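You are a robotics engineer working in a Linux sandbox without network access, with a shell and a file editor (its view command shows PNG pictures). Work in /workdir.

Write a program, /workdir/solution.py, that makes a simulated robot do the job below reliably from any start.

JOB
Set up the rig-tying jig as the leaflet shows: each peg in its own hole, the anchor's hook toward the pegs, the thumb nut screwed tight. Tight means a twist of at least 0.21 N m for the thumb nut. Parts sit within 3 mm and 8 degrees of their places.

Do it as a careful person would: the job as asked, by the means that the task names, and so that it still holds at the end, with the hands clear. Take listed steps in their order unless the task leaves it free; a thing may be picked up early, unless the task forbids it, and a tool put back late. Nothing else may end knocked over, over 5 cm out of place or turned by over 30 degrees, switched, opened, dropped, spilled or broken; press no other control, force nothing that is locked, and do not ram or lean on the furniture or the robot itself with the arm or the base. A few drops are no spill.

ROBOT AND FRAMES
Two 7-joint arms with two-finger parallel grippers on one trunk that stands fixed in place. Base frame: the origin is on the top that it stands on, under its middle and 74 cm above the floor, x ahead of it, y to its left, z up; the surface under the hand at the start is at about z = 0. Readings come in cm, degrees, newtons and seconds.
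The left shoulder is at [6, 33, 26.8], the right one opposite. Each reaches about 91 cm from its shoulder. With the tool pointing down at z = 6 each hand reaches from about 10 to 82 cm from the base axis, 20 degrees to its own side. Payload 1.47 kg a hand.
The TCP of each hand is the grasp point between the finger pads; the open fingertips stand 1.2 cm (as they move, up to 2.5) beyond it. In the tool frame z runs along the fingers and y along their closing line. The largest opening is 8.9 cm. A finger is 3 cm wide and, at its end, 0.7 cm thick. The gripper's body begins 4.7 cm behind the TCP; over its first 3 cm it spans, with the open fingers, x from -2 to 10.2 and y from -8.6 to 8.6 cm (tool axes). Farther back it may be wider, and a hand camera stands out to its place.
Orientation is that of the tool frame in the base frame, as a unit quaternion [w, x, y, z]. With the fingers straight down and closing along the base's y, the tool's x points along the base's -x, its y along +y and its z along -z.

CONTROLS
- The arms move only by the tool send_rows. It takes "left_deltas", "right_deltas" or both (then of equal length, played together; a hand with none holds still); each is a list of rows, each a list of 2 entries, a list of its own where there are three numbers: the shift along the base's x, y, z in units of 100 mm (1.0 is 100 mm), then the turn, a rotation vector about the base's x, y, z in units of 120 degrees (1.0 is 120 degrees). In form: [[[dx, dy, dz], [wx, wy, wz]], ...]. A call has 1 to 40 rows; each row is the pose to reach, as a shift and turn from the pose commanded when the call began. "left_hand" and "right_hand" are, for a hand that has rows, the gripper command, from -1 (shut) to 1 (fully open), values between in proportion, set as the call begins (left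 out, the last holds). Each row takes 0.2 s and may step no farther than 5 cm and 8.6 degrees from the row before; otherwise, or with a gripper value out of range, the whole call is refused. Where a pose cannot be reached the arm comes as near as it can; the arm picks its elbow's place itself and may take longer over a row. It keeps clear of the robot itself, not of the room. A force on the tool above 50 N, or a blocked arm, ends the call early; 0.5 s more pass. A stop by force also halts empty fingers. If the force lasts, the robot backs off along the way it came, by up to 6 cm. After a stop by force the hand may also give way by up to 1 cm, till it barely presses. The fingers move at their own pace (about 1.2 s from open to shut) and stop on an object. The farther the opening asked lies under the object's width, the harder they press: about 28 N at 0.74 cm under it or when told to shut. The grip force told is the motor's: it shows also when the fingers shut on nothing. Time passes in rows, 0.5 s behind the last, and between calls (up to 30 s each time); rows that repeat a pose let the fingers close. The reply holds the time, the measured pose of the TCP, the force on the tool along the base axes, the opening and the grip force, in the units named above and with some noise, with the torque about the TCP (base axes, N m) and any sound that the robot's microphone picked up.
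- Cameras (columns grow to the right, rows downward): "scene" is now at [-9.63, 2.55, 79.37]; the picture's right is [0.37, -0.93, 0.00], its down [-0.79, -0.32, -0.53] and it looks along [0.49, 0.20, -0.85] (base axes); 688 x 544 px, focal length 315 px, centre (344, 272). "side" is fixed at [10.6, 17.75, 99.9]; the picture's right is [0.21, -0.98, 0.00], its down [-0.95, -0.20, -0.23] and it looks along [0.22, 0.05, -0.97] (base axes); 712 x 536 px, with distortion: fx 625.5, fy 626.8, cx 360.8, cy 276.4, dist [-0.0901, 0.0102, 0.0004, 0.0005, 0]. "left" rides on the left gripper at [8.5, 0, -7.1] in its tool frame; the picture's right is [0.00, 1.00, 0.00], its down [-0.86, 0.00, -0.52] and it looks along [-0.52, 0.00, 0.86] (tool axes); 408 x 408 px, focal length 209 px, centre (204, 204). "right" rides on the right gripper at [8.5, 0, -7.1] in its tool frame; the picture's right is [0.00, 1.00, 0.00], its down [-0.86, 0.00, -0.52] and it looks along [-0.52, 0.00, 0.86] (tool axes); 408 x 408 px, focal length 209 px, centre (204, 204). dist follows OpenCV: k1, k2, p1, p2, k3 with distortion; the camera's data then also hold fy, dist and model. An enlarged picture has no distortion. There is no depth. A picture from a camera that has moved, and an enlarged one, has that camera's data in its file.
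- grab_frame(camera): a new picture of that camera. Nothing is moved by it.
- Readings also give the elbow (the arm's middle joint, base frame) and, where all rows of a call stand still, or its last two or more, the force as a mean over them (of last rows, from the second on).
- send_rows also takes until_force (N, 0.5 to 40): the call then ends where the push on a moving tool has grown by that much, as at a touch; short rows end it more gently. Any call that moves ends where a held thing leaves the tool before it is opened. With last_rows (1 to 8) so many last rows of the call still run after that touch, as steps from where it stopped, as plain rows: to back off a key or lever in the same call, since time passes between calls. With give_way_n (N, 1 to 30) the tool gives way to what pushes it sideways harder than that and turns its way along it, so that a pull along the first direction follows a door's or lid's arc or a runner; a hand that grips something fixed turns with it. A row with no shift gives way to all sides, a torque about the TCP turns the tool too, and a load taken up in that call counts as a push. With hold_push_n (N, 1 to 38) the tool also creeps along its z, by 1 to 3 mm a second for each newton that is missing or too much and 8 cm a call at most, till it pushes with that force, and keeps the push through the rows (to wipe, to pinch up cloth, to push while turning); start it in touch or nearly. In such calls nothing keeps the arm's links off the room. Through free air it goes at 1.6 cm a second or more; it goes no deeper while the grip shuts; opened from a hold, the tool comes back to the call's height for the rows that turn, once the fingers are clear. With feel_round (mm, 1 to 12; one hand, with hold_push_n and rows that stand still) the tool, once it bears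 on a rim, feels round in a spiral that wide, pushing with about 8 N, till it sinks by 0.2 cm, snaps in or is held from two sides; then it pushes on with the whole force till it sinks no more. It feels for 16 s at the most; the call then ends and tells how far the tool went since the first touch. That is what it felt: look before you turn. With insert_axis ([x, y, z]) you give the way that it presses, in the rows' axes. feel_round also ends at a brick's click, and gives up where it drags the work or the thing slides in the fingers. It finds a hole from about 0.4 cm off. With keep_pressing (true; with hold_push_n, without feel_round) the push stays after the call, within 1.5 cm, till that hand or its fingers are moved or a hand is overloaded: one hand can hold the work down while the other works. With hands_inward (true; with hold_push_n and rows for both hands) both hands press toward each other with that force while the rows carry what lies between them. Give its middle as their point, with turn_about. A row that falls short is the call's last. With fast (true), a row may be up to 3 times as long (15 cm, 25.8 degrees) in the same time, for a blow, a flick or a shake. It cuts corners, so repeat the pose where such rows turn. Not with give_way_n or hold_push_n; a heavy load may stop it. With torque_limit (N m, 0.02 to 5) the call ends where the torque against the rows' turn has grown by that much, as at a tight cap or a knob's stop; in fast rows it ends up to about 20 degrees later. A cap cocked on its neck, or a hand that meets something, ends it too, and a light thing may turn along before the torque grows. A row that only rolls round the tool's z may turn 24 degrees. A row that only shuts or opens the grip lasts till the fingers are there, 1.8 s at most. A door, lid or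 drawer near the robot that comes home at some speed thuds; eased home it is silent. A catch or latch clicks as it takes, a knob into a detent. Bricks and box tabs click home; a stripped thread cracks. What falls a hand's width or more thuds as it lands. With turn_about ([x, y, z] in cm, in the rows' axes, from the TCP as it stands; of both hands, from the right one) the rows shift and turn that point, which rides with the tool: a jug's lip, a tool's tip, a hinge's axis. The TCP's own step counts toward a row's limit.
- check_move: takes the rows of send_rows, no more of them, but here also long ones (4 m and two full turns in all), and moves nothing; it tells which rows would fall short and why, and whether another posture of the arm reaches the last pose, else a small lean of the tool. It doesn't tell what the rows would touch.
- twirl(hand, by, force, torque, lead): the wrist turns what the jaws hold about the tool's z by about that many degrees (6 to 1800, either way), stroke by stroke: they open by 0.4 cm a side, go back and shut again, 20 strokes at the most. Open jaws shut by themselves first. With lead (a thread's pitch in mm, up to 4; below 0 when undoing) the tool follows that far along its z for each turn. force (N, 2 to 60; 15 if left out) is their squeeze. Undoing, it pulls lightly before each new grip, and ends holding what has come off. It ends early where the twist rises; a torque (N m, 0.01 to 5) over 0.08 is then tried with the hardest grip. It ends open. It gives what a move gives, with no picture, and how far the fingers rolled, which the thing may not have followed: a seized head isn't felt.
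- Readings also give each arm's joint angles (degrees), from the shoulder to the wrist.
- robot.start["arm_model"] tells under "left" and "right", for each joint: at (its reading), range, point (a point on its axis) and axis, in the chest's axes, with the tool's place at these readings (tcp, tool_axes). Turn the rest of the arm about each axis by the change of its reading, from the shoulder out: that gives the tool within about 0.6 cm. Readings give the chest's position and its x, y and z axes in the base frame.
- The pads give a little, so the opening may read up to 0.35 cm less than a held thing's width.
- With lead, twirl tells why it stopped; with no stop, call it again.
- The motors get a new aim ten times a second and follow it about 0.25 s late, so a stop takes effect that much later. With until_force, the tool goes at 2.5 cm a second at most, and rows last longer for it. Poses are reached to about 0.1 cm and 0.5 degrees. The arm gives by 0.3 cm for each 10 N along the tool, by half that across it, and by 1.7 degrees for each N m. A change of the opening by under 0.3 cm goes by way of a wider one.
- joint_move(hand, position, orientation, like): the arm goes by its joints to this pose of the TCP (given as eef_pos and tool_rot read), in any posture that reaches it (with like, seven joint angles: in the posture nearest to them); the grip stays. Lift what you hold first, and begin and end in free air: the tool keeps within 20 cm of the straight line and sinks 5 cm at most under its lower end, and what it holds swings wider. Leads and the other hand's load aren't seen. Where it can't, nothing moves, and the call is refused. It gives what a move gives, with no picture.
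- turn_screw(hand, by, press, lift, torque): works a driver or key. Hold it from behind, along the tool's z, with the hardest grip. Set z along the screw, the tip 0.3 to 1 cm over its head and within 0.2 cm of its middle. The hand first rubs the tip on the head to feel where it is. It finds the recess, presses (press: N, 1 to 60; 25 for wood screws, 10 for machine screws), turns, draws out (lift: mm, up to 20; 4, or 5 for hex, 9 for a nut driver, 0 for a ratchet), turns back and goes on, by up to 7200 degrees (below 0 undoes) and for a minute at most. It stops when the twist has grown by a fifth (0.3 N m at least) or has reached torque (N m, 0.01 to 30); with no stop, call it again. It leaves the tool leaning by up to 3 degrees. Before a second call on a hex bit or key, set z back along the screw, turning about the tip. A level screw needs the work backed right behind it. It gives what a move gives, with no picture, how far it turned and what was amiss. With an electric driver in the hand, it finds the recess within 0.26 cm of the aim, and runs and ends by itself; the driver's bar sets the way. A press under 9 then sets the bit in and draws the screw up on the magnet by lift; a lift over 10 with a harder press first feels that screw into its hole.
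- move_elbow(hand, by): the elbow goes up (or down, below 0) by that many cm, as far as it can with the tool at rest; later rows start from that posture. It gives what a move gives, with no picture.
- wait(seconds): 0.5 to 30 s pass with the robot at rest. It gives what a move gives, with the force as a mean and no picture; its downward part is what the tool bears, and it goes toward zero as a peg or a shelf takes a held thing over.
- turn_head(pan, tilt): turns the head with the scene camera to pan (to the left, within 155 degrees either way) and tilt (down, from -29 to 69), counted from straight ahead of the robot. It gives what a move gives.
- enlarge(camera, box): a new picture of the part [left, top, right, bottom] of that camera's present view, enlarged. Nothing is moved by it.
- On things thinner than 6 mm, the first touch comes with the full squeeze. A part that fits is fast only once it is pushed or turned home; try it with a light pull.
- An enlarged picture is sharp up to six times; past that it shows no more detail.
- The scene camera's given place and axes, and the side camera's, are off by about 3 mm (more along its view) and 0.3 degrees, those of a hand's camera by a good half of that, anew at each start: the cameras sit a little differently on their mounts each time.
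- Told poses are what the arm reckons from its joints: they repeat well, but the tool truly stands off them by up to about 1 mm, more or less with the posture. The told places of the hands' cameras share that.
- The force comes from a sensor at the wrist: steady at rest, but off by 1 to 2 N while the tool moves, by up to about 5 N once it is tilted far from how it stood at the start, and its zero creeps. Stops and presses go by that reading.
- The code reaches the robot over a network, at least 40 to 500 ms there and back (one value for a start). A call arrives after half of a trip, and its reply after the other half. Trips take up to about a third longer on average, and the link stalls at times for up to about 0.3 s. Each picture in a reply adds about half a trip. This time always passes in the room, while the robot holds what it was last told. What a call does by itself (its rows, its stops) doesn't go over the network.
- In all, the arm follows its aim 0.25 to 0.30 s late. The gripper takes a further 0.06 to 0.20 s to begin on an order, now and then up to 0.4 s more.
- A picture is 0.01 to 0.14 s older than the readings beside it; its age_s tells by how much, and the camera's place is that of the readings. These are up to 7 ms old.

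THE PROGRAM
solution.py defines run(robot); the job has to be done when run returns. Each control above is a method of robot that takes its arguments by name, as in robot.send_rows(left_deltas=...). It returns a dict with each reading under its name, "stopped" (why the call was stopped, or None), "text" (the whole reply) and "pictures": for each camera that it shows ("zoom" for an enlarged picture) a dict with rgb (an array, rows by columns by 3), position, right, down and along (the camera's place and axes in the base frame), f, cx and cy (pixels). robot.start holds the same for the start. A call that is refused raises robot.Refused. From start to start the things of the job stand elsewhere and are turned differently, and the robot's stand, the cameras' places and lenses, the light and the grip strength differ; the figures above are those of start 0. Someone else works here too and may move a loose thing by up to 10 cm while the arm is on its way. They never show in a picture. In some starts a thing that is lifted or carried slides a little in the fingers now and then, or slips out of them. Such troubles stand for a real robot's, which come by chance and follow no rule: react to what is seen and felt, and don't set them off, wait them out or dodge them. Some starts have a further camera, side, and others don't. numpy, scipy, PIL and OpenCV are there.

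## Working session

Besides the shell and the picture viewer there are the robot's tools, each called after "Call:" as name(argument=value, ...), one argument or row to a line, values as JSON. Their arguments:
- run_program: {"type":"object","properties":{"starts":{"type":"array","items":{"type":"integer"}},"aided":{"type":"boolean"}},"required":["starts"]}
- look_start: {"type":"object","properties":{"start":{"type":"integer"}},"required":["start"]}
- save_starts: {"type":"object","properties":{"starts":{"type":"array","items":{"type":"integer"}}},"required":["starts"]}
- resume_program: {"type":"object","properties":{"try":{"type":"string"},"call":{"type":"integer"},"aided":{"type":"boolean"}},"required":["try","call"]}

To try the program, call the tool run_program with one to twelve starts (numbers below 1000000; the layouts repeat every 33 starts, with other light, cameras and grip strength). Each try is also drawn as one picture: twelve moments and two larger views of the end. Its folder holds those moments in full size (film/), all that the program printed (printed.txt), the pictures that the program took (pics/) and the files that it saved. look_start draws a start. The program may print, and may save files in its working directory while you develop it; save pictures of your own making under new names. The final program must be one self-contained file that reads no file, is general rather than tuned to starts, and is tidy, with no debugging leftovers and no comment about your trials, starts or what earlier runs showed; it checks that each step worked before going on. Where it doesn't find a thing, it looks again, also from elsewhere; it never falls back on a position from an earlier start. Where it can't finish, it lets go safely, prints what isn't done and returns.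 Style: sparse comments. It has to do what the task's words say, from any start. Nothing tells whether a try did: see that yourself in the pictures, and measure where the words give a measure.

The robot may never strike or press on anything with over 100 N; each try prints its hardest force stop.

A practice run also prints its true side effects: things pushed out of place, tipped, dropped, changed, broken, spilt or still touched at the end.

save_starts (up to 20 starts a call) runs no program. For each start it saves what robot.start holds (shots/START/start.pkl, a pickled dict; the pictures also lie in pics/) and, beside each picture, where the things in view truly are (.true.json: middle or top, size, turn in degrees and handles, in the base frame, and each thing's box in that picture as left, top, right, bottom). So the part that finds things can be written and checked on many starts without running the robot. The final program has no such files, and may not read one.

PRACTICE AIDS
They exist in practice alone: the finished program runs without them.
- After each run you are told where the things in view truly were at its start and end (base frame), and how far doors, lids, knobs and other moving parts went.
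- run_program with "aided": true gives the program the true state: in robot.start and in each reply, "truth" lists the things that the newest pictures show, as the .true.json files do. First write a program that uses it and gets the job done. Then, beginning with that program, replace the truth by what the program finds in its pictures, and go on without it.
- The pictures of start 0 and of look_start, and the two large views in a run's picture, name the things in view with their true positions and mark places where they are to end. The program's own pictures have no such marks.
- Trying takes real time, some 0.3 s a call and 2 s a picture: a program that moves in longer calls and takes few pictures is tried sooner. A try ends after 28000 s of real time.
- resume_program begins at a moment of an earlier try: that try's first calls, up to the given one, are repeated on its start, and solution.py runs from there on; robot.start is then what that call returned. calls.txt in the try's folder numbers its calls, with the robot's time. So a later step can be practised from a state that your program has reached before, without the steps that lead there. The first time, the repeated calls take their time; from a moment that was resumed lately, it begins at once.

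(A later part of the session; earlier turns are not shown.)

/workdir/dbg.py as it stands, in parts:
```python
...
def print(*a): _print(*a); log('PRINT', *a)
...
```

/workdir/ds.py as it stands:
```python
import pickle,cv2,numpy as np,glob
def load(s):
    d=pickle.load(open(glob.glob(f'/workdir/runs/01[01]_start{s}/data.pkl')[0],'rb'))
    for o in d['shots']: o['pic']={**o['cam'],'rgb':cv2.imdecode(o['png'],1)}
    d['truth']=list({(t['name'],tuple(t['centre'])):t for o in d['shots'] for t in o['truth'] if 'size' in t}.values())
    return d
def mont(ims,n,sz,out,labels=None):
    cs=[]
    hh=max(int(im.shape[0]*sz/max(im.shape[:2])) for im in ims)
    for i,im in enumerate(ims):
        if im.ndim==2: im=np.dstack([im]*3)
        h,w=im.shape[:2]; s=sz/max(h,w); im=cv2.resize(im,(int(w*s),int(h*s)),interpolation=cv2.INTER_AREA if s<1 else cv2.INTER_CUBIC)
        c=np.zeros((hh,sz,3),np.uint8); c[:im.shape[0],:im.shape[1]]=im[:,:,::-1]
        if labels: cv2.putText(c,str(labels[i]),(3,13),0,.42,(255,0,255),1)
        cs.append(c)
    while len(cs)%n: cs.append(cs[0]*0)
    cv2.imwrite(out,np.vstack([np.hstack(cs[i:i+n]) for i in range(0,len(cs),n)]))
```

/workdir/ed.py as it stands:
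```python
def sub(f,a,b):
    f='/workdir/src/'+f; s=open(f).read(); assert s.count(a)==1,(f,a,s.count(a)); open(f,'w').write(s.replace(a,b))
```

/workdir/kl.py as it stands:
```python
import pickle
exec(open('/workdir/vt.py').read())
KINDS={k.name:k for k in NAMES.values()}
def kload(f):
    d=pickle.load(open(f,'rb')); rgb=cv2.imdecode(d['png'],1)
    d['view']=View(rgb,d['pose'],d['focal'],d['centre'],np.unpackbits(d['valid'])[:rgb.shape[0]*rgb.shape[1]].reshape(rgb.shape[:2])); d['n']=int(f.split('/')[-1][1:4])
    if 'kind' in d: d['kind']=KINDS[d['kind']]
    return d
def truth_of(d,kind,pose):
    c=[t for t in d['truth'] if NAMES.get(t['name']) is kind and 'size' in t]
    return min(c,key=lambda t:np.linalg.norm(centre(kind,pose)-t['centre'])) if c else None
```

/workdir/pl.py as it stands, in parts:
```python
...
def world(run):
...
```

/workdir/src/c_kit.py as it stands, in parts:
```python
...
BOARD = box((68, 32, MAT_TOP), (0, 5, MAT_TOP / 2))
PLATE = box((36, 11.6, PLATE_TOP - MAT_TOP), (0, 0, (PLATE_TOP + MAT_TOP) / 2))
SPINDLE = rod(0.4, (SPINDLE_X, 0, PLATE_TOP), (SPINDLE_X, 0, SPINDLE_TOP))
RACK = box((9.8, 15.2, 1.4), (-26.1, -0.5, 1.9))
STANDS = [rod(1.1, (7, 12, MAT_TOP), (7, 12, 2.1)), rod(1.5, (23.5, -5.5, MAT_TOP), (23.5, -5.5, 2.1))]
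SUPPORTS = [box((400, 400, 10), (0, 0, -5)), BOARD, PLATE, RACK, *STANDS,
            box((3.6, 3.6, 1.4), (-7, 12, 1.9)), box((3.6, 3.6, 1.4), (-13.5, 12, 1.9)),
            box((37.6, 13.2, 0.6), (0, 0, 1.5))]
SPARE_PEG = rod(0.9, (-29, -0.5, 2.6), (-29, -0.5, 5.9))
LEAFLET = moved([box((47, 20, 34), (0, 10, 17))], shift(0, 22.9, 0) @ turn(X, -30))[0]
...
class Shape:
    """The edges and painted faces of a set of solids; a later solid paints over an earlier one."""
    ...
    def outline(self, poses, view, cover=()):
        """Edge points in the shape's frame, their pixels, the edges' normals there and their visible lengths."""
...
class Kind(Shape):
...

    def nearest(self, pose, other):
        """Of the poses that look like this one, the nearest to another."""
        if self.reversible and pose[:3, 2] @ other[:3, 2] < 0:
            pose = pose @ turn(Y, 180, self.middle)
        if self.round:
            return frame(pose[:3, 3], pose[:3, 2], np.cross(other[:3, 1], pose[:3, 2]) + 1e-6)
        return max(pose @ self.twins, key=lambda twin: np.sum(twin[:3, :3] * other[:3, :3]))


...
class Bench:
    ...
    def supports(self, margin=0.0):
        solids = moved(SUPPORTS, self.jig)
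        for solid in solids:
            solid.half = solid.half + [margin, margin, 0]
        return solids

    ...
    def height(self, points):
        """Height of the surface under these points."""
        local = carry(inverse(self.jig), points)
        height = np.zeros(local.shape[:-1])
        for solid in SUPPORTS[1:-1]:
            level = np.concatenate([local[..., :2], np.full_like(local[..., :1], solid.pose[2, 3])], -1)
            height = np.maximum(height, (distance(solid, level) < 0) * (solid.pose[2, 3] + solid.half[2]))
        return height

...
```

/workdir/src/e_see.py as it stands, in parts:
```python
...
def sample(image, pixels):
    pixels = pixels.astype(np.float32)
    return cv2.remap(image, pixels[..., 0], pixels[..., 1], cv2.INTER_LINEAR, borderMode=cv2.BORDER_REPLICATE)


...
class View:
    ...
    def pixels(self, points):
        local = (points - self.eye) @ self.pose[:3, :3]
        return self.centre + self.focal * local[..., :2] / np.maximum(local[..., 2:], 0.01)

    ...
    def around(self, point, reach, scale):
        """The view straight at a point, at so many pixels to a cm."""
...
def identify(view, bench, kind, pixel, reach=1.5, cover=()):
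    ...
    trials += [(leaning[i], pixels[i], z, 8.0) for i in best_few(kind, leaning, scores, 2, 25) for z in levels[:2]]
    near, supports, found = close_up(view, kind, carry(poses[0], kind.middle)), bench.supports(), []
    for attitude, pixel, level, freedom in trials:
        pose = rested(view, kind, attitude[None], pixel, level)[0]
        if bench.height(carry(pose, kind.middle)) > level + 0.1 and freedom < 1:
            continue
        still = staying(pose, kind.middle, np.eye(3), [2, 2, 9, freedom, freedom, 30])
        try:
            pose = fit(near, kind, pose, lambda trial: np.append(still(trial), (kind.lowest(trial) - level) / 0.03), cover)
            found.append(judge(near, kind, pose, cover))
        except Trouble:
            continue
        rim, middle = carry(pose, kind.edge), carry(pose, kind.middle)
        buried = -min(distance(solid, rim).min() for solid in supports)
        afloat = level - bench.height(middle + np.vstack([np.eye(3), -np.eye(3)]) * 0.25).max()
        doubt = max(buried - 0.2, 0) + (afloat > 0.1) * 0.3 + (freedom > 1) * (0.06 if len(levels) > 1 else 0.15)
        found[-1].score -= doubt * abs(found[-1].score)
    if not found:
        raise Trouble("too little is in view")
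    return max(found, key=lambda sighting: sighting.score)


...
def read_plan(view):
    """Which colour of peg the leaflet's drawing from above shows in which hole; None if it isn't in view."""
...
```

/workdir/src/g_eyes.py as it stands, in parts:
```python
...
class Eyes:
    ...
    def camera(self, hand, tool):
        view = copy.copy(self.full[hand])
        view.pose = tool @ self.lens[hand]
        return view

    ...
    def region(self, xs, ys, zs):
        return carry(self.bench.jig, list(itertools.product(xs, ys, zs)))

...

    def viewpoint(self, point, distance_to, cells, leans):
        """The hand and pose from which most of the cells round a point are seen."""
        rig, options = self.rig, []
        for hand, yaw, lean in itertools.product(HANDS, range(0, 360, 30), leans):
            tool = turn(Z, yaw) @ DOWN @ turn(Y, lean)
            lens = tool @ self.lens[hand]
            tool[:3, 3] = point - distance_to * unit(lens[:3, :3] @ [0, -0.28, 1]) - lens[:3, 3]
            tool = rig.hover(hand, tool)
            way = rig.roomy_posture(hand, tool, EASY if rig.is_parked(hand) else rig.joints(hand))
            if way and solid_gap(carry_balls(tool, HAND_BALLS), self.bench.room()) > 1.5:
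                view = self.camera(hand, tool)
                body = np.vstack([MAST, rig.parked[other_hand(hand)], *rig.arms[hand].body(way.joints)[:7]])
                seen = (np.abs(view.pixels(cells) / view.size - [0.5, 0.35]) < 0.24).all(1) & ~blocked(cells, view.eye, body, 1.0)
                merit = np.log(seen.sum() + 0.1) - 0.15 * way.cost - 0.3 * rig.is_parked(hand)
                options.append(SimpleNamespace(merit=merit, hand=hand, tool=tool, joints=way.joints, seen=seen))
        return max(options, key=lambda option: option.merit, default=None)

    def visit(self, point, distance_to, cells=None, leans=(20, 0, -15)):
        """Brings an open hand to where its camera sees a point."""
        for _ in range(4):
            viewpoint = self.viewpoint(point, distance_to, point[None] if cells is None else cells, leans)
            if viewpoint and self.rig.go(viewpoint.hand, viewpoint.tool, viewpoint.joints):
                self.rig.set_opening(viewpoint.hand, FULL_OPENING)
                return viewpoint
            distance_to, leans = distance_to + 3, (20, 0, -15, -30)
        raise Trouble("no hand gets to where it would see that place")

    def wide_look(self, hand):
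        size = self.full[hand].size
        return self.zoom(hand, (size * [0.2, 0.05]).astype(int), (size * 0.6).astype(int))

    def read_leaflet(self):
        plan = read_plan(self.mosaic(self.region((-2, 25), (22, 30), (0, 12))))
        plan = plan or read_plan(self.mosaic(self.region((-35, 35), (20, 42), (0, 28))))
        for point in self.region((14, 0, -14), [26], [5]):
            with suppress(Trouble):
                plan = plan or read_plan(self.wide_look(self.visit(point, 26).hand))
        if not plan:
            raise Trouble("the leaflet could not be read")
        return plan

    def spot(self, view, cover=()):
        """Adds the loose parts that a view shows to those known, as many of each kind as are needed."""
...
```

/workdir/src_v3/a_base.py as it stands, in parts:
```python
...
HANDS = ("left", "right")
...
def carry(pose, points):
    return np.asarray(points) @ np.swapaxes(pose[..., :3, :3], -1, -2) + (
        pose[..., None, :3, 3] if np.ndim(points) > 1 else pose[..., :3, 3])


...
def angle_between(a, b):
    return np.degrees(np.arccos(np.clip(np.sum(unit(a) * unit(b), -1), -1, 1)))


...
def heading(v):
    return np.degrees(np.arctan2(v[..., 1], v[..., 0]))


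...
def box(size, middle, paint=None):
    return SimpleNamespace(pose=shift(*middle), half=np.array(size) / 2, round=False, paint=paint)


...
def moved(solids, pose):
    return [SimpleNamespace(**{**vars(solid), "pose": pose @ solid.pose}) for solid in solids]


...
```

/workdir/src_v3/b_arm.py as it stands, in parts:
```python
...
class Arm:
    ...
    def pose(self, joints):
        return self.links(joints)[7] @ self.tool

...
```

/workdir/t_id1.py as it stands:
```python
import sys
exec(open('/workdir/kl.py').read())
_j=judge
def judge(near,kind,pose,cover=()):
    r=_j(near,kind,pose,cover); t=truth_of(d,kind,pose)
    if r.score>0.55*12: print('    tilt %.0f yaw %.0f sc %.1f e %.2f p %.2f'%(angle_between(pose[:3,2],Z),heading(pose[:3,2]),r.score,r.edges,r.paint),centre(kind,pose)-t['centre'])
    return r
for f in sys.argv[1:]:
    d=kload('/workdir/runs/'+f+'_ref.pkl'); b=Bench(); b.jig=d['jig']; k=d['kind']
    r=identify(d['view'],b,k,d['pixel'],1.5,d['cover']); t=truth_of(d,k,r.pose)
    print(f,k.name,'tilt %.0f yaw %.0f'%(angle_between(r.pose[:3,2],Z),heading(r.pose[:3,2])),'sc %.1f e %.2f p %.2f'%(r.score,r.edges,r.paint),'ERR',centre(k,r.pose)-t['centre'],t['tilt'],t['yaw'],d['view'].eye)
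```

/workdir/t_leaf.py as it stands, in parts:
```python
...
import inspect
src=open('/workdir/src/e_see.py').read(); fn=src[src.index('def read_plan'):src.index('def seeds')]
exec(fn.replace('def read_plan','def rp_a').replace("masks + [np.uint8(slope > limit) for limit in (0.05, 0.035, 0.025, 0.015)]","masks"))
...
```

```bash
cd /workdir && python - <<'E'
from ed import sub
sub('c_kit.py','''    def nearest(self, pose, other):''','''    def lean(self, pose):
        """How far a pose is tilted from those in which the part rests on a level."""
        up = np.array([np.hypot(*pose[2, :2]), 0, pose[2, 2]]) if self.round else pose[2, :3]
        return min(angle_between((rest @ self.twins)[:, 2, :3], up).min() for rest in self.rests)

    def nearest(self, pose, other):''')
sub('e_see.py',"""/ 0.03), cover)
            found.append(judge(near, kind, pose, cover))
""","""/ 0.03), cover)
            if freedom > 1 and kind.lean(pose) < 7:
                continue
            found.append(judge(near, kind, pose, cover))
""")
sub('e_see.py',"(0.06 if len(levels) > 1 else 0.15)","(0.08 if len(levels) > 1 else 0.25)")
# leaflet
sub('g_eyes.py',"def viewpoint(self, point, distance_to, cells, leans):","def viewpoint(self, point, distance_to, cells, leans, yaws):")
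sub('g_eyes.py',"itertools.product(HANDS, range(0, 360, 30), leans)","itertools.product(HANDS, yaws, leans)")
sub('g_eyes.py',"cells=None, leans=(20, 0, -15)):","cells=None, leans=(20, 0, -15), yaws=range(0, 360, 30)):")
sub('g_eyes.py',"else cells, leans)","else cells, leans, yaws)")
E
python build.py; python t_id1.py 020_start10/k040 014_start17/k021 014_start15/k037 014_start13/k023 014_start2/k036 020_start42/k011 020_start15/k055 020_start15/k057 020_start17/k093 020_start35/k004 020_start35/k005 020_start35/k006 020_start47/k010 020_start47/k053 020_start35/k076| grep -v "^   "
cat > t_vp.py <<'E'
exec(open('/workdir/pl.py').read())
for run in ('020_start10','020_start47','020_start49'):
    bench,rig,eyes,pl=world(run)
    for point in eyes.region((14,0,-14),[26],[5]):
        for leans in ((-25,),(25,),(0,)):
          for yaw in (0,180):
            v=eyes.viewpoint(point,26,point[None],leans,[heading(bench.jig[:3,1])+yaw])
            print(run,point,leans,yaw,v and (v.hand,eyes.camera(v.hand,v.tool).pose[:3,2],eyes.camera(v.hand,v.tool).eye,round(v.merit,1)))
        break
E
python t_vp.py
```

```text
020_start10/k040 blue peg tilt 90 yaw 120 sc 10.1 e 0.63 p 0.91 ERR [-0.09  0.03  0.  ] 90 30.0 [44.92  4.17 25.18]
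014_start17/k021 blue peg tilt 90 yaw -156 sc 11.6 e 0.67 p 0.90 ERR [ 0.01 -0.03  0.  ] 90 -66.0 [30.25 21.98 18.89]
014_start15/k037 blue peg tilt 90 yaw -150 sc 11.2 e 0.65 p 0.90 ERR [0.07 0.11 0.  ] 90 120.0 [28.91 30.58 18.41]
014_start13/k023 blue peg tilt 90 yaw -141 sc 12.0 e 0.73 p 0.75 ERR [ 0.42  0.17 -0.  ] 90 -52.0 [24.62 35.65 15.64]
014_start2/k036 yellow peg tilt 90 yaw 166 sc 10.2 e 0.67 p 0.79 ERR [0.07 0.05 0.  ] 90 -104.0 [15.62 39.17 24.67]
020_start42/k011 anchor tilt 90 yaw 101 sc 12.4 e 0.77 p 0.67 ERR [-0.05 -0.06 -0.07] 90 -82.0 [45.53  3.88 24.69]
020_start15/k055 spool tilt 26 yaw -105 sc 43.0 e 0.91 p 0.92 ERR [0.24 0.02 0.09] 25 -15.0 [ 27.99 -36.78  19.07]
020_start15/k057 spool tilt 20 yaw -76 sc 33.2 e 0.74 p 0.90 ERR [ 0.02 -0.   -0.15] 25 -15.0 [ 30.51 -36.58  18.99]
020_start17/k093 thumb nut tilt 22 yaw -178 sc 5.2 e 0.67 p 0.35 ERR [-0.01 -0.01 -0.04] 21 163.0 [22.89 -9.67 22.43]
020_start35/k004 anchor tilt 10 yaw -146 sc 6.5 e 0.54 p 0.71 ERR [-0.26 -0.11  1.33] 0 -136.0 [37.22 28.9  21.37]
020_start35/k005 anchor tilt 11 yaw 119 sc 5.7 e 0.72 p 0.90 ERR [ 0.24 -0.29  0.08] 0 -136.0 [37.82 33.03 22.36]
020_start35/k006 anchor tilt 8 yaw -172 sc 7.1 e 0.56 p 0.77 ERR [ 0.21  0.06 -0.04] 0 -136.0 [36.54 30.45 21.56]
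020_start47/k010 guide tilt 10 yaw -145 sc 9.2 e 0.55 p 0.74 ERR [ 0.08  0.03 -0.02] 0 -145.0 [35.29 62.92 20.91]
020_start47/k053 spool tilt 14 yaw 180 sc 48.1 e 0.88 p 0.93 ERR [-0.12 -0.02 -0.09] 15 26.0 [10.38 -5.95 21.14]
020_start35/k076 spool tilt 20 yaw -180 sc 43.7 e 0.96 p 0.63 ERR [-0.02 -0.05 -0.03] 20 83.0 [27.46 25.35 21.05]
020_start10 [ 56.01 -11.08   5.  ] (-25,) 0 ('left', array([ 0.83, -0.  , -0.56]), array([ 39.13, -11.02,  24.78]), np.float64(-0.3))
020_start10 [ 56.01 -11.08   5.  ] (-25,) 180 None
020_start10 [ 56.01 -11.08   5.  ] (25,) 0 None
020_start10 [ 56.01 -11.08   5.  ] (25,) 180 ('left', array([-0.11, -0.  , -0.99]), array([ 51.7 , -11.05,  30.64]), np.float64(-0.3))
020_start10 [ 56.01 -11.08   5.  ] (0,) 0 ('left', array([ 0.52, -0.  , -0.86]), array([ 49.08, -11.06,  30.06]), np.float64(-0.3))
020_start10 [ 56.01 -11.08   5.  ] (0,) 180 ('right', array([-0.52,  0.  , -0.86]), array([ 62.96, -11.12,  30.05]), np.float64(-0.2))
020_start47 [56.27  8.85  5.  ] (-25,) 0 ('right', array([ 0.83, -0.  , -0.56]), array([39.38,  8.91, 24.76]), np.float64(-0.3))
020_start47 [56.27  8.85  5.  ] (-25,) 180 None
020_start47 [56.27  8.85  5.  ] (25,) 0 None
020_start47 [56.27  8.85  5.  ] (25,) 180 ('left', array([-0.11, -0.  , -0.99]), array([51.96,  8.87, 30.64]), np.float64(-0.3))
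020_start47 [56.27  8.85  5.  ] (0,) 0 ('left', array([ 0.52, -0.  , -0.86]), array([49.34,  8.86, 30.06]), np.float64(-0.3))
020_start47 [56.27  8.85  5.  ] (0,) 180 ('left', array([-0.52,  0.  , -0.86]), array([63.2 ,  8.84, 30.06]), np.float64(-0.2))
020_start49 [ 51.15 -10.96   5.  ] (-25,) 0 ('left', array([ 0.83,  0.  , -0.56]), array([ 34.28, -11.  ,  24.78]), np.float64(-0.3))
020_start49 [ 51.15 -10.96   5.  ] (-25,) 180 None
020_start49 [ 51.15 -10.96   5.  ] (25,) 0 None
020_start49 [ 51.15 -10.96   5.  ] (25,) 180 ('left', array([-0.11, -0.  , -0.99]), array([ 46.85, -10.96,  30.64]), np.float64(-0.3))
020_start49 [ 51.15 -10.96   5.  ] (0,) 0 ('left', array([ 0.52,  0.  , -0.86]), array([ 44.22, -10.98,  30.06]), np.float64(-0.3))
020_start49 [ 51.15 -10.96   5.  ] (0,) 180 ('left', array([-0.52, -0.  , -0.86]), array([ 58.09, -10.93,  30.06]), np.float64(-0.3))
```

```bash
cd /workdir && python - <<'E'
from ed import sub
sub('g_eyes.py',"""        for point in self.region((14, 0, -14), [26], [5]):
            with suppress(Trouble):
                plan = plan or read_plan(self.wide_look(self.visit(point, 26).hand))
""","""        for point in self.region((12, 0, -12), [26], [5]):
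            with suppress(Trouble):
                facing = [heading(self.bench.jig[:3, 1])]
                plan = plan or read_plan(self.wide_look(self.visit(point, 26, leans=(-25,), yaws=facing).hand))
""")
E
python sm.py 020_start35 4-9; python t_id1.py 020_start35/k004 020_start35/k005 020_start35/k006; grep -h "^.\{11\}    anchor at\|^.\{11\}    guide at" runs/020*/log.txt | sed 's/ \+/ /g' | cut -c1-140 | head -40
```

```text
    tilt 10 yaw -126 sc 10.5 e 0.63 p 0.83 [ 0.24  0.38 -0.08]
    tilt 10 yaw -146 sc 7.1 e 0.54 p 0.71 [-0.26 -0.11  1.33]
    tilt 156 yaw 52 sc 6.9 e 0.52 p 0.56 [0.04 0.12 1.32]
020_start35/k004 anchor tilt 10 yaw -146 sc 6.5 e 0.54 p 0.71 ERR [-0.26 -0.11  1.33] 0 -136.0 [37.22 28.9  21.37]
020_start35/k005 anchor tilt 11 yaw 119 sc 5.7 e 0.72 p 0.90 ERR [ 0.24 -0.29  0.08] 0 -136.0 [37.82 33.03 22.36]
    tilt 8 yaw -172 sc 7.9 e 0.56 p 0.77 [ 0.21  0.06 -0.04]
020_start35/k006 anchor tilt 8 yaw -172 sc 7.1 e 0.56 p 0.77 ERR [ 0.21  0.06 -0.04] 0 -136.0 [36.54 30.45 21.56]
 50 79 guide at [23.54 35.72 3.74] tilt 0 yaw -161 ERR [ 0.04 0.22 -0.06] (tilt 0 yaw 17.0) sc 17.2 e 0.82 p 0.88
 50 79 anchor at [20.07 17.43 3.34] tilt 0 yaw -29 ERR [-0.03 0.13 -0.06] (tilt 0 yaw -28.0) sc 12.0 e 0.74 p 0.68
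 49 84 guide at [ 38.82 -20.92 3.74] tilt 0 yaw -36 ERR [-0.18 -0.02 -0.06] (tilt 0 yaw 143.0) sc 16.6 e 0.75 p 0.94
 49 84 anchor at [48.97 2.59 3.34] tilt 0 yaw -7 ERR [-0.13 -0.01 -0.06] (tilt 0 yaw -6.0) sc 7.4 e 0.60 p 0.54
 99 185 guide at [ 38.75 -21.12 3.74] tilt 0 yaw 145 ERR [-0.15 -0.02 -0.06] (tilt 0 yaw 143.0) sc 16.7 e 0.75 p 0.94
 47 79 guide at [20.22 8.87 3.74] tilt 0 yaw 94 ERR [ 0.02 -0.03 -0.06] (tilt 0 yaw -87.0) sc 12.7 e 0.75 p 0.79
 47 79 anchor at [19.97 23.37 3.34] tilt 0 yaw 22 ERR [-0.03 -0.13 -0.06] (tilt 0 yaw 23.0) sc 10.3 e 0.65 p 0.79
 47 90 guide at [44.17 -8.05 3.74] tilt 0 yaw -20 ERR [ 0.07 0.05 -0.06] (tilt 0 yaw -22.0) sc 16.9 e 0.76 p 0.92
 47 90 anchor at [19.91 40.64 3.34] tilt 0 yaw -34 ERR [ 0.11 0.04 -0.06] (tilt 0 yaw -31.0) sc 11.3 e 0.68 p 0.56
 48 83 guide at [39.9 26.04 3.74] tilt 0 yaw 164 ERR [ 0. -0.06 -0.06] (tilt 0 yaw 165.0) sc 16.8 e 0.75 p 0.92
 48 83 anchor at [16.85 11.84 2.14] tilt 0 yaw -2 ERR [ 0.05 -0.16 -0.06] (tilt 0 yaw -2.0) sc 11.1 e 0.71 p 0.74
 48 75 anchor at [43.26 34.17 3.34] tilt 0 yaw -137 ERR [-0.04 -0.03 -0.06] (tilt 0 yaw -136.0) sc 11.2 e 0.65 p 0.79
 60 116 guide at [16.8 54.7 0.78] tilt 90 yaw -35 ERR [ 0. 0. -0.02] (tilt 90 yaw -159.0) sc 18.3 e 0.71 p 0.87
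 47 90 guide at [47.02 24.27 3.74] tilt 0 yaw 33 ERR [-0.18 0.07 -0.06] (tilt 0 yaw 33.0) sc 15.8 e 0.76 p 0.81
 47 90 anchor at [44.2 36.69 3.34] tilt 0 yaw -143 ERR [-0.3 -0.01 -0.06] (tilt 0 yaw -142.0) sc 11.1 e 0.66 p 0.69
 50 77 guide at [ 41.71 -15.58 3.74] tilt 0 yaw 67 ERR [ 0.01 0.02 -0.06] (tilt 0 yaw 65.0) sc 17.4 e 0.83 p 0.91
 50 77 anchor at [18.49 39.27 2.14] tilt 180 yaw -62 ERR [ 0.19 0.07 -0.06] (tilt 180 yaw -65.0) sc 11.5 e 0.63 p 0.76
 50 84 guide at [28.4 57.73 2.54] tilt 0 yaw 37 ERR [ 0.8 0.83 -1.26] (tilt 0 yaw -145.0) sc 18.1 e 0.77 p 0.91
 50 84 anchor at [48.82 44.75 3.34] tilt 0 yaw 3 ERR [ 0.12 -0.15 -0.06] (tilt 0 yaw 2.0) sc 8.6 e 0.59 p 0.76
 48 75 guide at [24.06 38.24 2.54] tilt 0 yaw 59 ERR [-0.14 0.14 -0.06] (tilt 0 yaw -121.0) sc 17.3 e 0.82 p 0.88
 48 75 anchor at [15.54 16.85 3.34] tilt 0 yaw -122 ERR [-0.16 0.05 -0.06] (tilt 0 yaw -122.0) sc 11.6 e 0.72 p 0.73
 58 98 guide at [48.11 28.67 3.74] tilt 0 yaw -153 ERR [ 0.01 -0.03 -0.06] (tilt 0 yaw -156.0) sc 17.0 e 0.83 p 0.72
 58 98 anchor at [ -1.06 -33.04 1.44] tilt 83 yaw -91 sc 3.6 e 0.54 p 0.55
 90 184 guide at [48.11 28.67 3.74] tilt 0 yaw -153 ERR [ 0.01 -0.03 -0.06] (tilt 0 yaw -156.0) sc 16.9 e 0.83 p 0.72
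 90 184 anchor at [ -1.09 -33.04 1.44] tilt 83 yaw -92 sc 4.2 e 0.57 p 0.56
 117 242 guide at [48.1 28.67 3.74] tilt 0 yaw -153 ERR [ 0. -0.03 -0.06] (tilt 0 yaw -156.0) sc 17.2 e 0.85 p 0.72
 122 268 anchor at [26.25 0.36 5.18] tilt 81 yaw -24 sc 3.1 e 0.54 p 0.69
 127 287 anchor at [ 5.41 -0.2 2.14] tilt 0 yaw 127 sc 3.4 e 0.60 p 0.65
 149 346 guide at [48.12 28.68 3.74] tilt 0 yaw -153 ERR [ 0.02 -0.02 -0.06] (tilt 0 yaw -156.0) sc 16.9 e 0.83 p 0.72
 153 371 anchor at [26.24 0.77 5.18] tilt 81 yaw -23 sc 3.4 e 0.53 p 0.72
 158 389 anchor at [25.79 8.4 4.59] tilt 79 yaw -145 sc 4.6 e 0.70 p 0.61
 181 442 guide at [48.1 28.67 3.74] tilt 0 yaw -153 ERR [ 0. -0.03 -0.06] (tilt 0 yaw -156.0) sc 17.1 e 0.84 p 0.72
 194 497 anchor at [15.71 45.97 2.14] tilt 0 yaw 171 ERR [-0.09 0.07 -0.06] (tilt 0 yaw 170.0) sc 10.8 e 0.68 p 0.74
```

View /workdir/v/a.png

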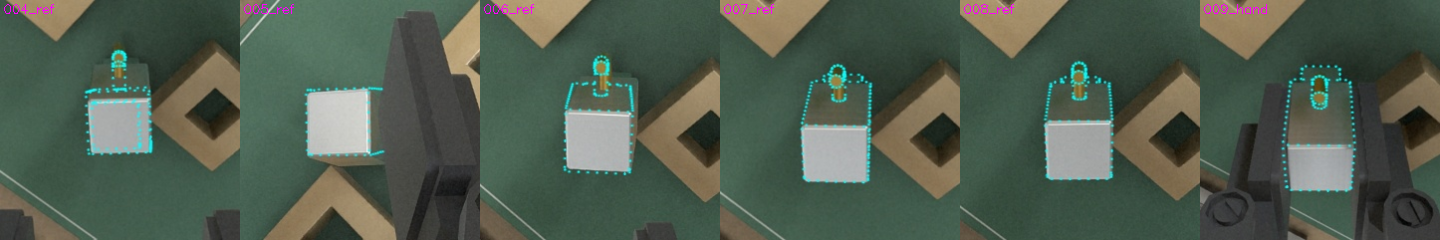

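```bash
cd /workdir && sed -i 's/if r.score>0.55\*12/if r.score>float(os.environ.get("MIN",6.6))/; s/^import sys/import sys,os/' t_id1.py && MIN=-9 python t_id1.py 020_start35/k004 020_start35/k006
```

```text
    tilt 0 yaw 113 sc 5.6 e 0.41 p 0.85 [-0.59 -0.37  1.34]
    tilt 180 yaw 53 sc 4.5 e 0.40 p 0.70 [ 0.36  0.44 -0.06]
    tilt 180 yaw -135 sc 3.6 e 0.38 p 0.63 [-0.16 -0.07  1.34]
    tilt 58 yaw 46 sc 3.5 e 0.44 p 0.52 [0.29 0.37 0.36]
    tilt 180 yaw -159 sc 3.5 e 0.41 p 0.92 [ 1.28  1.39 -0.06]
    tilt 180 yaw -141 sc 3.2 e 0.40 p 0.92 [0.8  0.87 1.34]
    tilt 10 yaw -126 sc 10.5 e 0.63 p 0.83 [ 0.24  0.38 -0.08]
    tilt 10 yaw -146 sc 7.1 e 0.54 p 0.71 [-0.26 -0.11  1.33]
    tilt 152 yaw 54 sc 5.6 e 0.50 p 0.61 [ 0.72  0.71 -0.1 ]
    tilt 156 yaw 52 sc 6.9 e 0.52 p 0.56 [0.04 0.12 1.32]
020_start35/k004 anchor tilt 10 yaw -146 sc 6.5 e 0.54 p 0.71 ERR [-0.26 -0.11  1.33] 0 -136.0 [37.22 28.9  21.37]
    tilt 0 yaw 115 sc 6.2 e 0.45 p 0.78 [-0.62 -0.3   1.34]
    tilt 180 yaw 82 sc 3.4 e 0.40 p 0.90 [ 1.33  1.08 -0.06]
    tilt 180 yaw 168 sc 4.0 e 0.43 p 0.91 [0.74 0.83 1.34]
    tilt 58 yaw 40 sc 2.4 e 0.34 p 0.58 [0.15 0.37 0.36]
    tilt 180 yaw 105 sc 3.6 e 0.38 p 0.63 [ 0.38  0.25 -0.06]
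    tilt 180 yaw 113 sc 4.6 e 0.41 p 0.65 [-0.23 -0.1   1.34]
    tilt 8 yaw -172 sc 7.9 e 0.56 p 0.77 [ 0.21  0.06 -0.04]
    tilt 10 yaw 174 sc 5.1 e 0.46 p 0.65 [-0.31 -0.27  1.38]
    tilt 61 yaw 48 sc 6.5 e 0.53 p 0.60 [ 1.    0.31 -1.05]
    tilt 61 yaw 50 sc 1.2 e 0.32 p 0.49 [0.55 0.11 0.38]
020_start35/k006 anchor tilt 8 yaw -172 sc 7.1 e 0.56 p 0.77 ERR [ 0.21  0.06 -0.04] 0 -136.0 [36.54 30.45 21.56]
```

```bash
cd /workdir && cat > t_sup.py <<'E'
import sys
exec(open('/workdir/kl.py').read())
import ds
ims=[]
for run in sys.argv[1:]:
    d=kload(sorted(glob.glob(f'/workdir/runs/{run}/k*spot.pkl'))[0]); v=d['view'].around(carry(d['jig'],[-12,9,1.2]),20,11); im=v.rgb.copy()
    _,px,n,l=Shape(SUPPORTS[1:]).outline(d['jig'],v)
    for q in px[l>.0]: cv2.circle(im,(int(q[0]*8),int(q[1]*8)),4,(255,0,255),-1,cv2.LINE_AA,3)
    ims.append(im)
ds.mont(ims,3,440,'v/a.png',sys.argv[1:])
E
python t_sup.py 020_start35 020_start1 020_start10 020_start13 020_start47 020_start49
```

```text
(no output)
```

View /workdir/v/a.png

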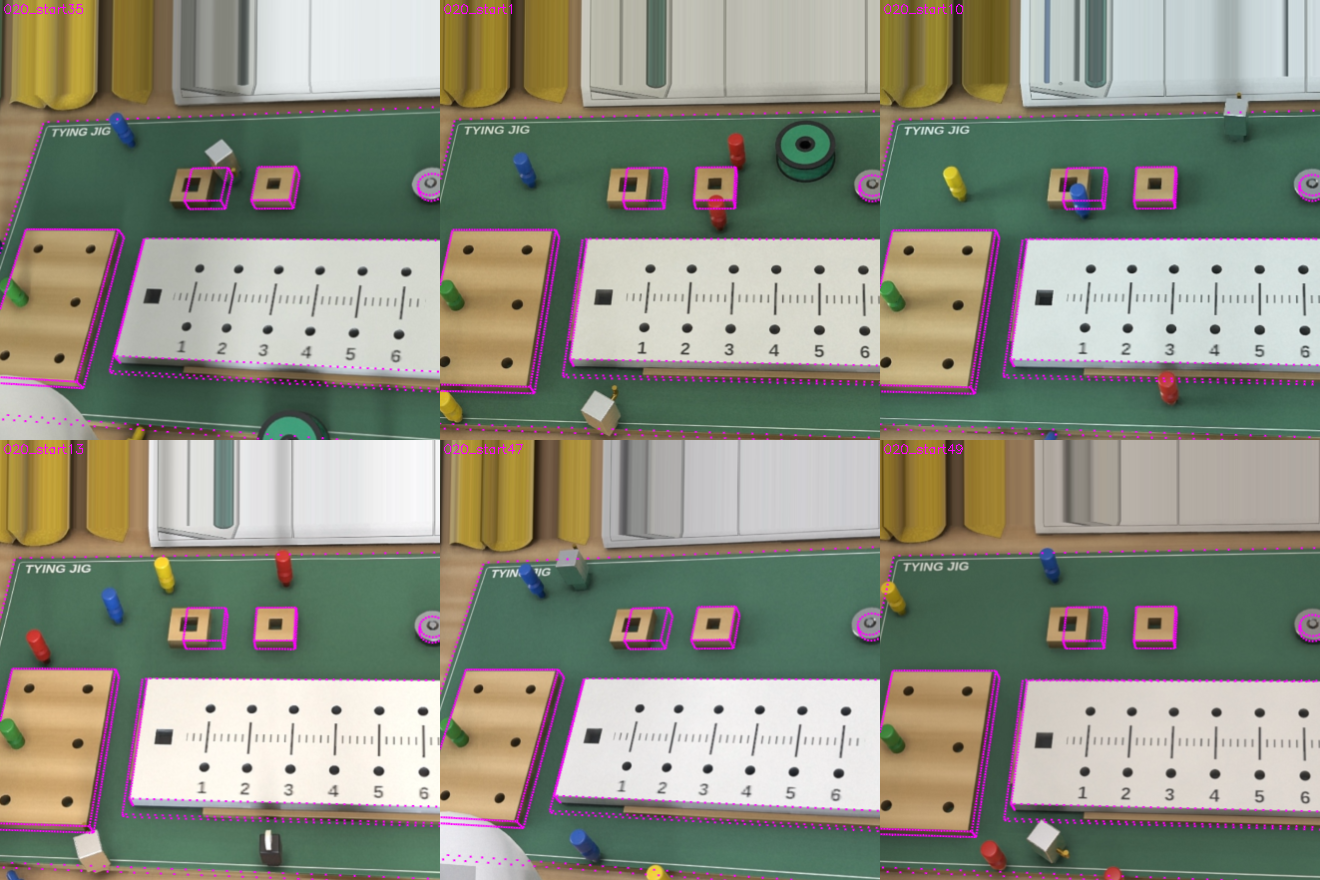

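```bash
cd /workdir && cat > t_sup2.py <<'E'
import sys
exec(open('/workdir/kl.py').read())
out=[]
for run,z in (('020_start13',2.6),('020_start10',1.8)):
    d=kload(sorted(glob.glob(f'/workdir/runs/{run}/k*spot.pkl'))[0]); v=d['view']; S=20
    xs=np.arange(-35,35,1/S); ys=np.arange(17,-11,-1/S); g=np.stack([*np.meshgrid(xs,ys),np.full((len(ys),len(xs)),z)],-1)
    im=sample(v.rgb,v.pixels(carry(d['jig'],g))).copy()
    for x in range(-34,35,2):
        for y in range(-10,17,2): cv2.circle(im,(int((x+35)*S),int((17-y)*S)),1,(255,0,255),-1)
        cv2.putText(im,str(x),(int((x+35)*S)-8,12),0,.35,(255,255,0))
    for y in range(-10,17,2): cv2.putText(im,str(y),(0,int((17-y)*S)+4),0,.35,(255,255,0))
    out.append(im)
cv2.imwrite('v/a.png',np.vstack(out)[...,::-1])
E
python t_sup2.py
```

```text
(no output)
```

View /workdir/v/a.png

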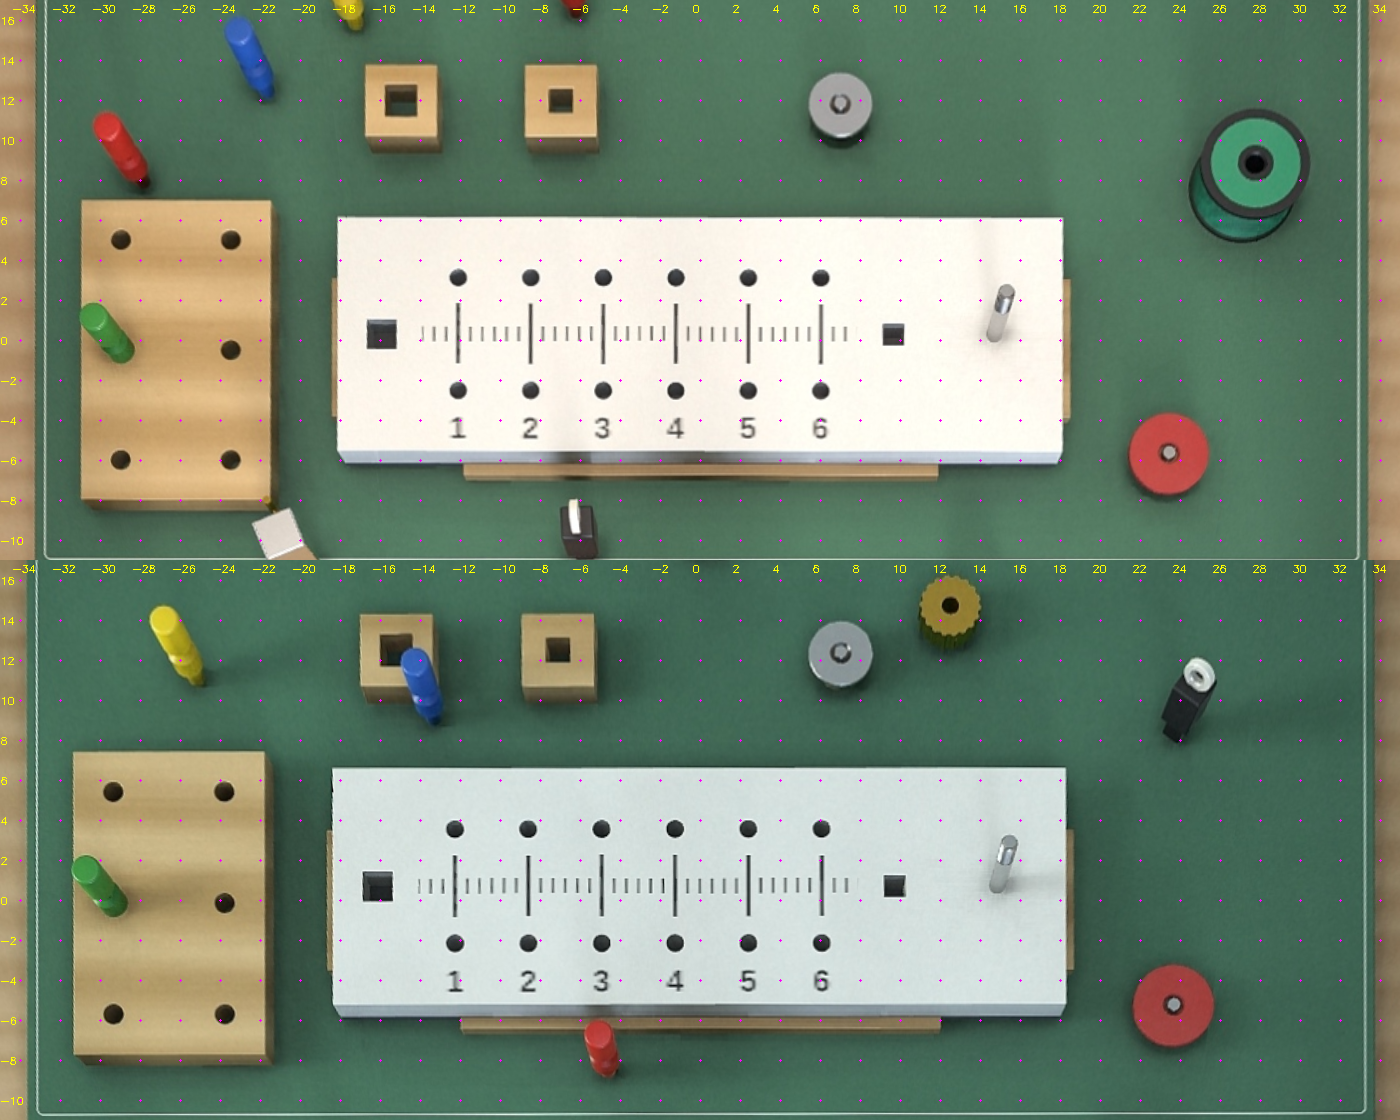

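```bash
cd /workdir && python - <<'E'
from ed import sub
sub('c_kit.py',"""SUPPORTS = [box((400, 400, 10), (0, 0, -5)), BOARD, PLATE, RACK, *STANDS,
            box((3.6, 3.6, 1.4), (-7, 12, 1.9)), box((3.6, 3.6, 1.4), (-13.5, 12, 1.9)),
            box((37.6, 13.2, 0.6), (0, 0, 1.5))]
""","""HOLDERS = [box((3.6, 3.6, 1.4), (x, 12, 1.9)) for x in (-15, -7)]
CLEATS = [box((24, 13.2, 0.6), (0, 0, 1.5)), box((37.6, 7, 0.6), (0, 0, 1.5))]
LEVELS = [box((400, 400, 10), (0, 0, -5)), BOARD, PLATE, RACK, *STANDS, *HOLDERS]
""")
sub('c_kit.py',"moved(SUPPORTS, self.jig)","moved(LEVELS + CLEATS, self.jig)")
sub('c_kit.py',"for solid in SUPPORTS[1:-1]:","for solid in LEVELS[1:]:")
sub('c_kit.py',"RACK = box((9.8, 15.2, 1.4), (-26.1, -0.5, 1.9))","RACK = box((9.6, 15.1, 1.4), (-26.2, -0.5, 1.9))")
E
python build.py; sed -i 's/SUPPORTS\[1:\]/LEVELS[1:]+CLEATS/' t_sup.py; python t_id1.py 020_start35/k004 020_start35/k005 020_start35/k006 020_start47/k010 | grep -v "^  "; MIN=-9 python t_id1.py 020_start47/k010; python sm.py 020_start47 10-12
```

```text
020_start35/k004 anchor tilt 0 yaw -100 sc 14.0 e 0.82 p 0.89 ERR [-0.02  0.07 -0.06] 0 -136.0 [37.22 28.9  21.37]
020_start35/k005 anchor tilt 0 yaw -33 sc 8.7 e 0.83 p 0.90 ERR [ 0.07  0.07 -0.06] 0 -136.0 [37.82 33.03 22.36]
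020_start35/k006 anchor tilt 0 yaw -99 sc 14.0 e 0.78 p 0.86 ERR [-0.07  0.04 -0.06] 0 -136.0 [36.54 30.45 21.56]
020_start47/k010 guide tilt 10 yaw -145 sc 9.2 e 0.55 p 0.74 ERR [ 0.08  0.03 -0.02] 0 -145.0 [35.29 62.92 20.91]
    tilt 90 yaw -138 sc 4.6 e 0.37 p 0.63 [-0.29 -0.35 -1.82]
    tilt 0 yaw -10 sc 6.7 e 0.43 p 0.77 [-0.06  0.05 -0.06]
    tilt 0 yaw 139 sc 7.4 e 0.45 p 0.79 [ 0.04 -0.06 -0.06]
    tilt 90 yaw -129 sc -0.2 e 0.23 p 0.54 [-0.37 -0.54 -1.82]
    tilt 10 yaw -140 sc 11.5 e 0.59 p 0.80 [-0.45 -0.35 -1.21]
    tilt 10 yaw -145 sc 10.0 e 0.55 p 0.74 [ 0.08  0.03 -0.02]
    tilt 10 yaw -153 sc 10.8 e 0.55 p 0.81 [-0.39 -0.41 -1.21]
    tilt 11 yaw -147 sc 9.5 e 0.55 p 0.73 [ 0.12  0.03 -0.01]
020_start47/k010 guide tilt 10 yaw -145 sc 9.2 e 0.55 p 0.74 ERR [ 0.08  0.03 -0.02] 0 -145.0 [35.29 62.92 20.91]
```

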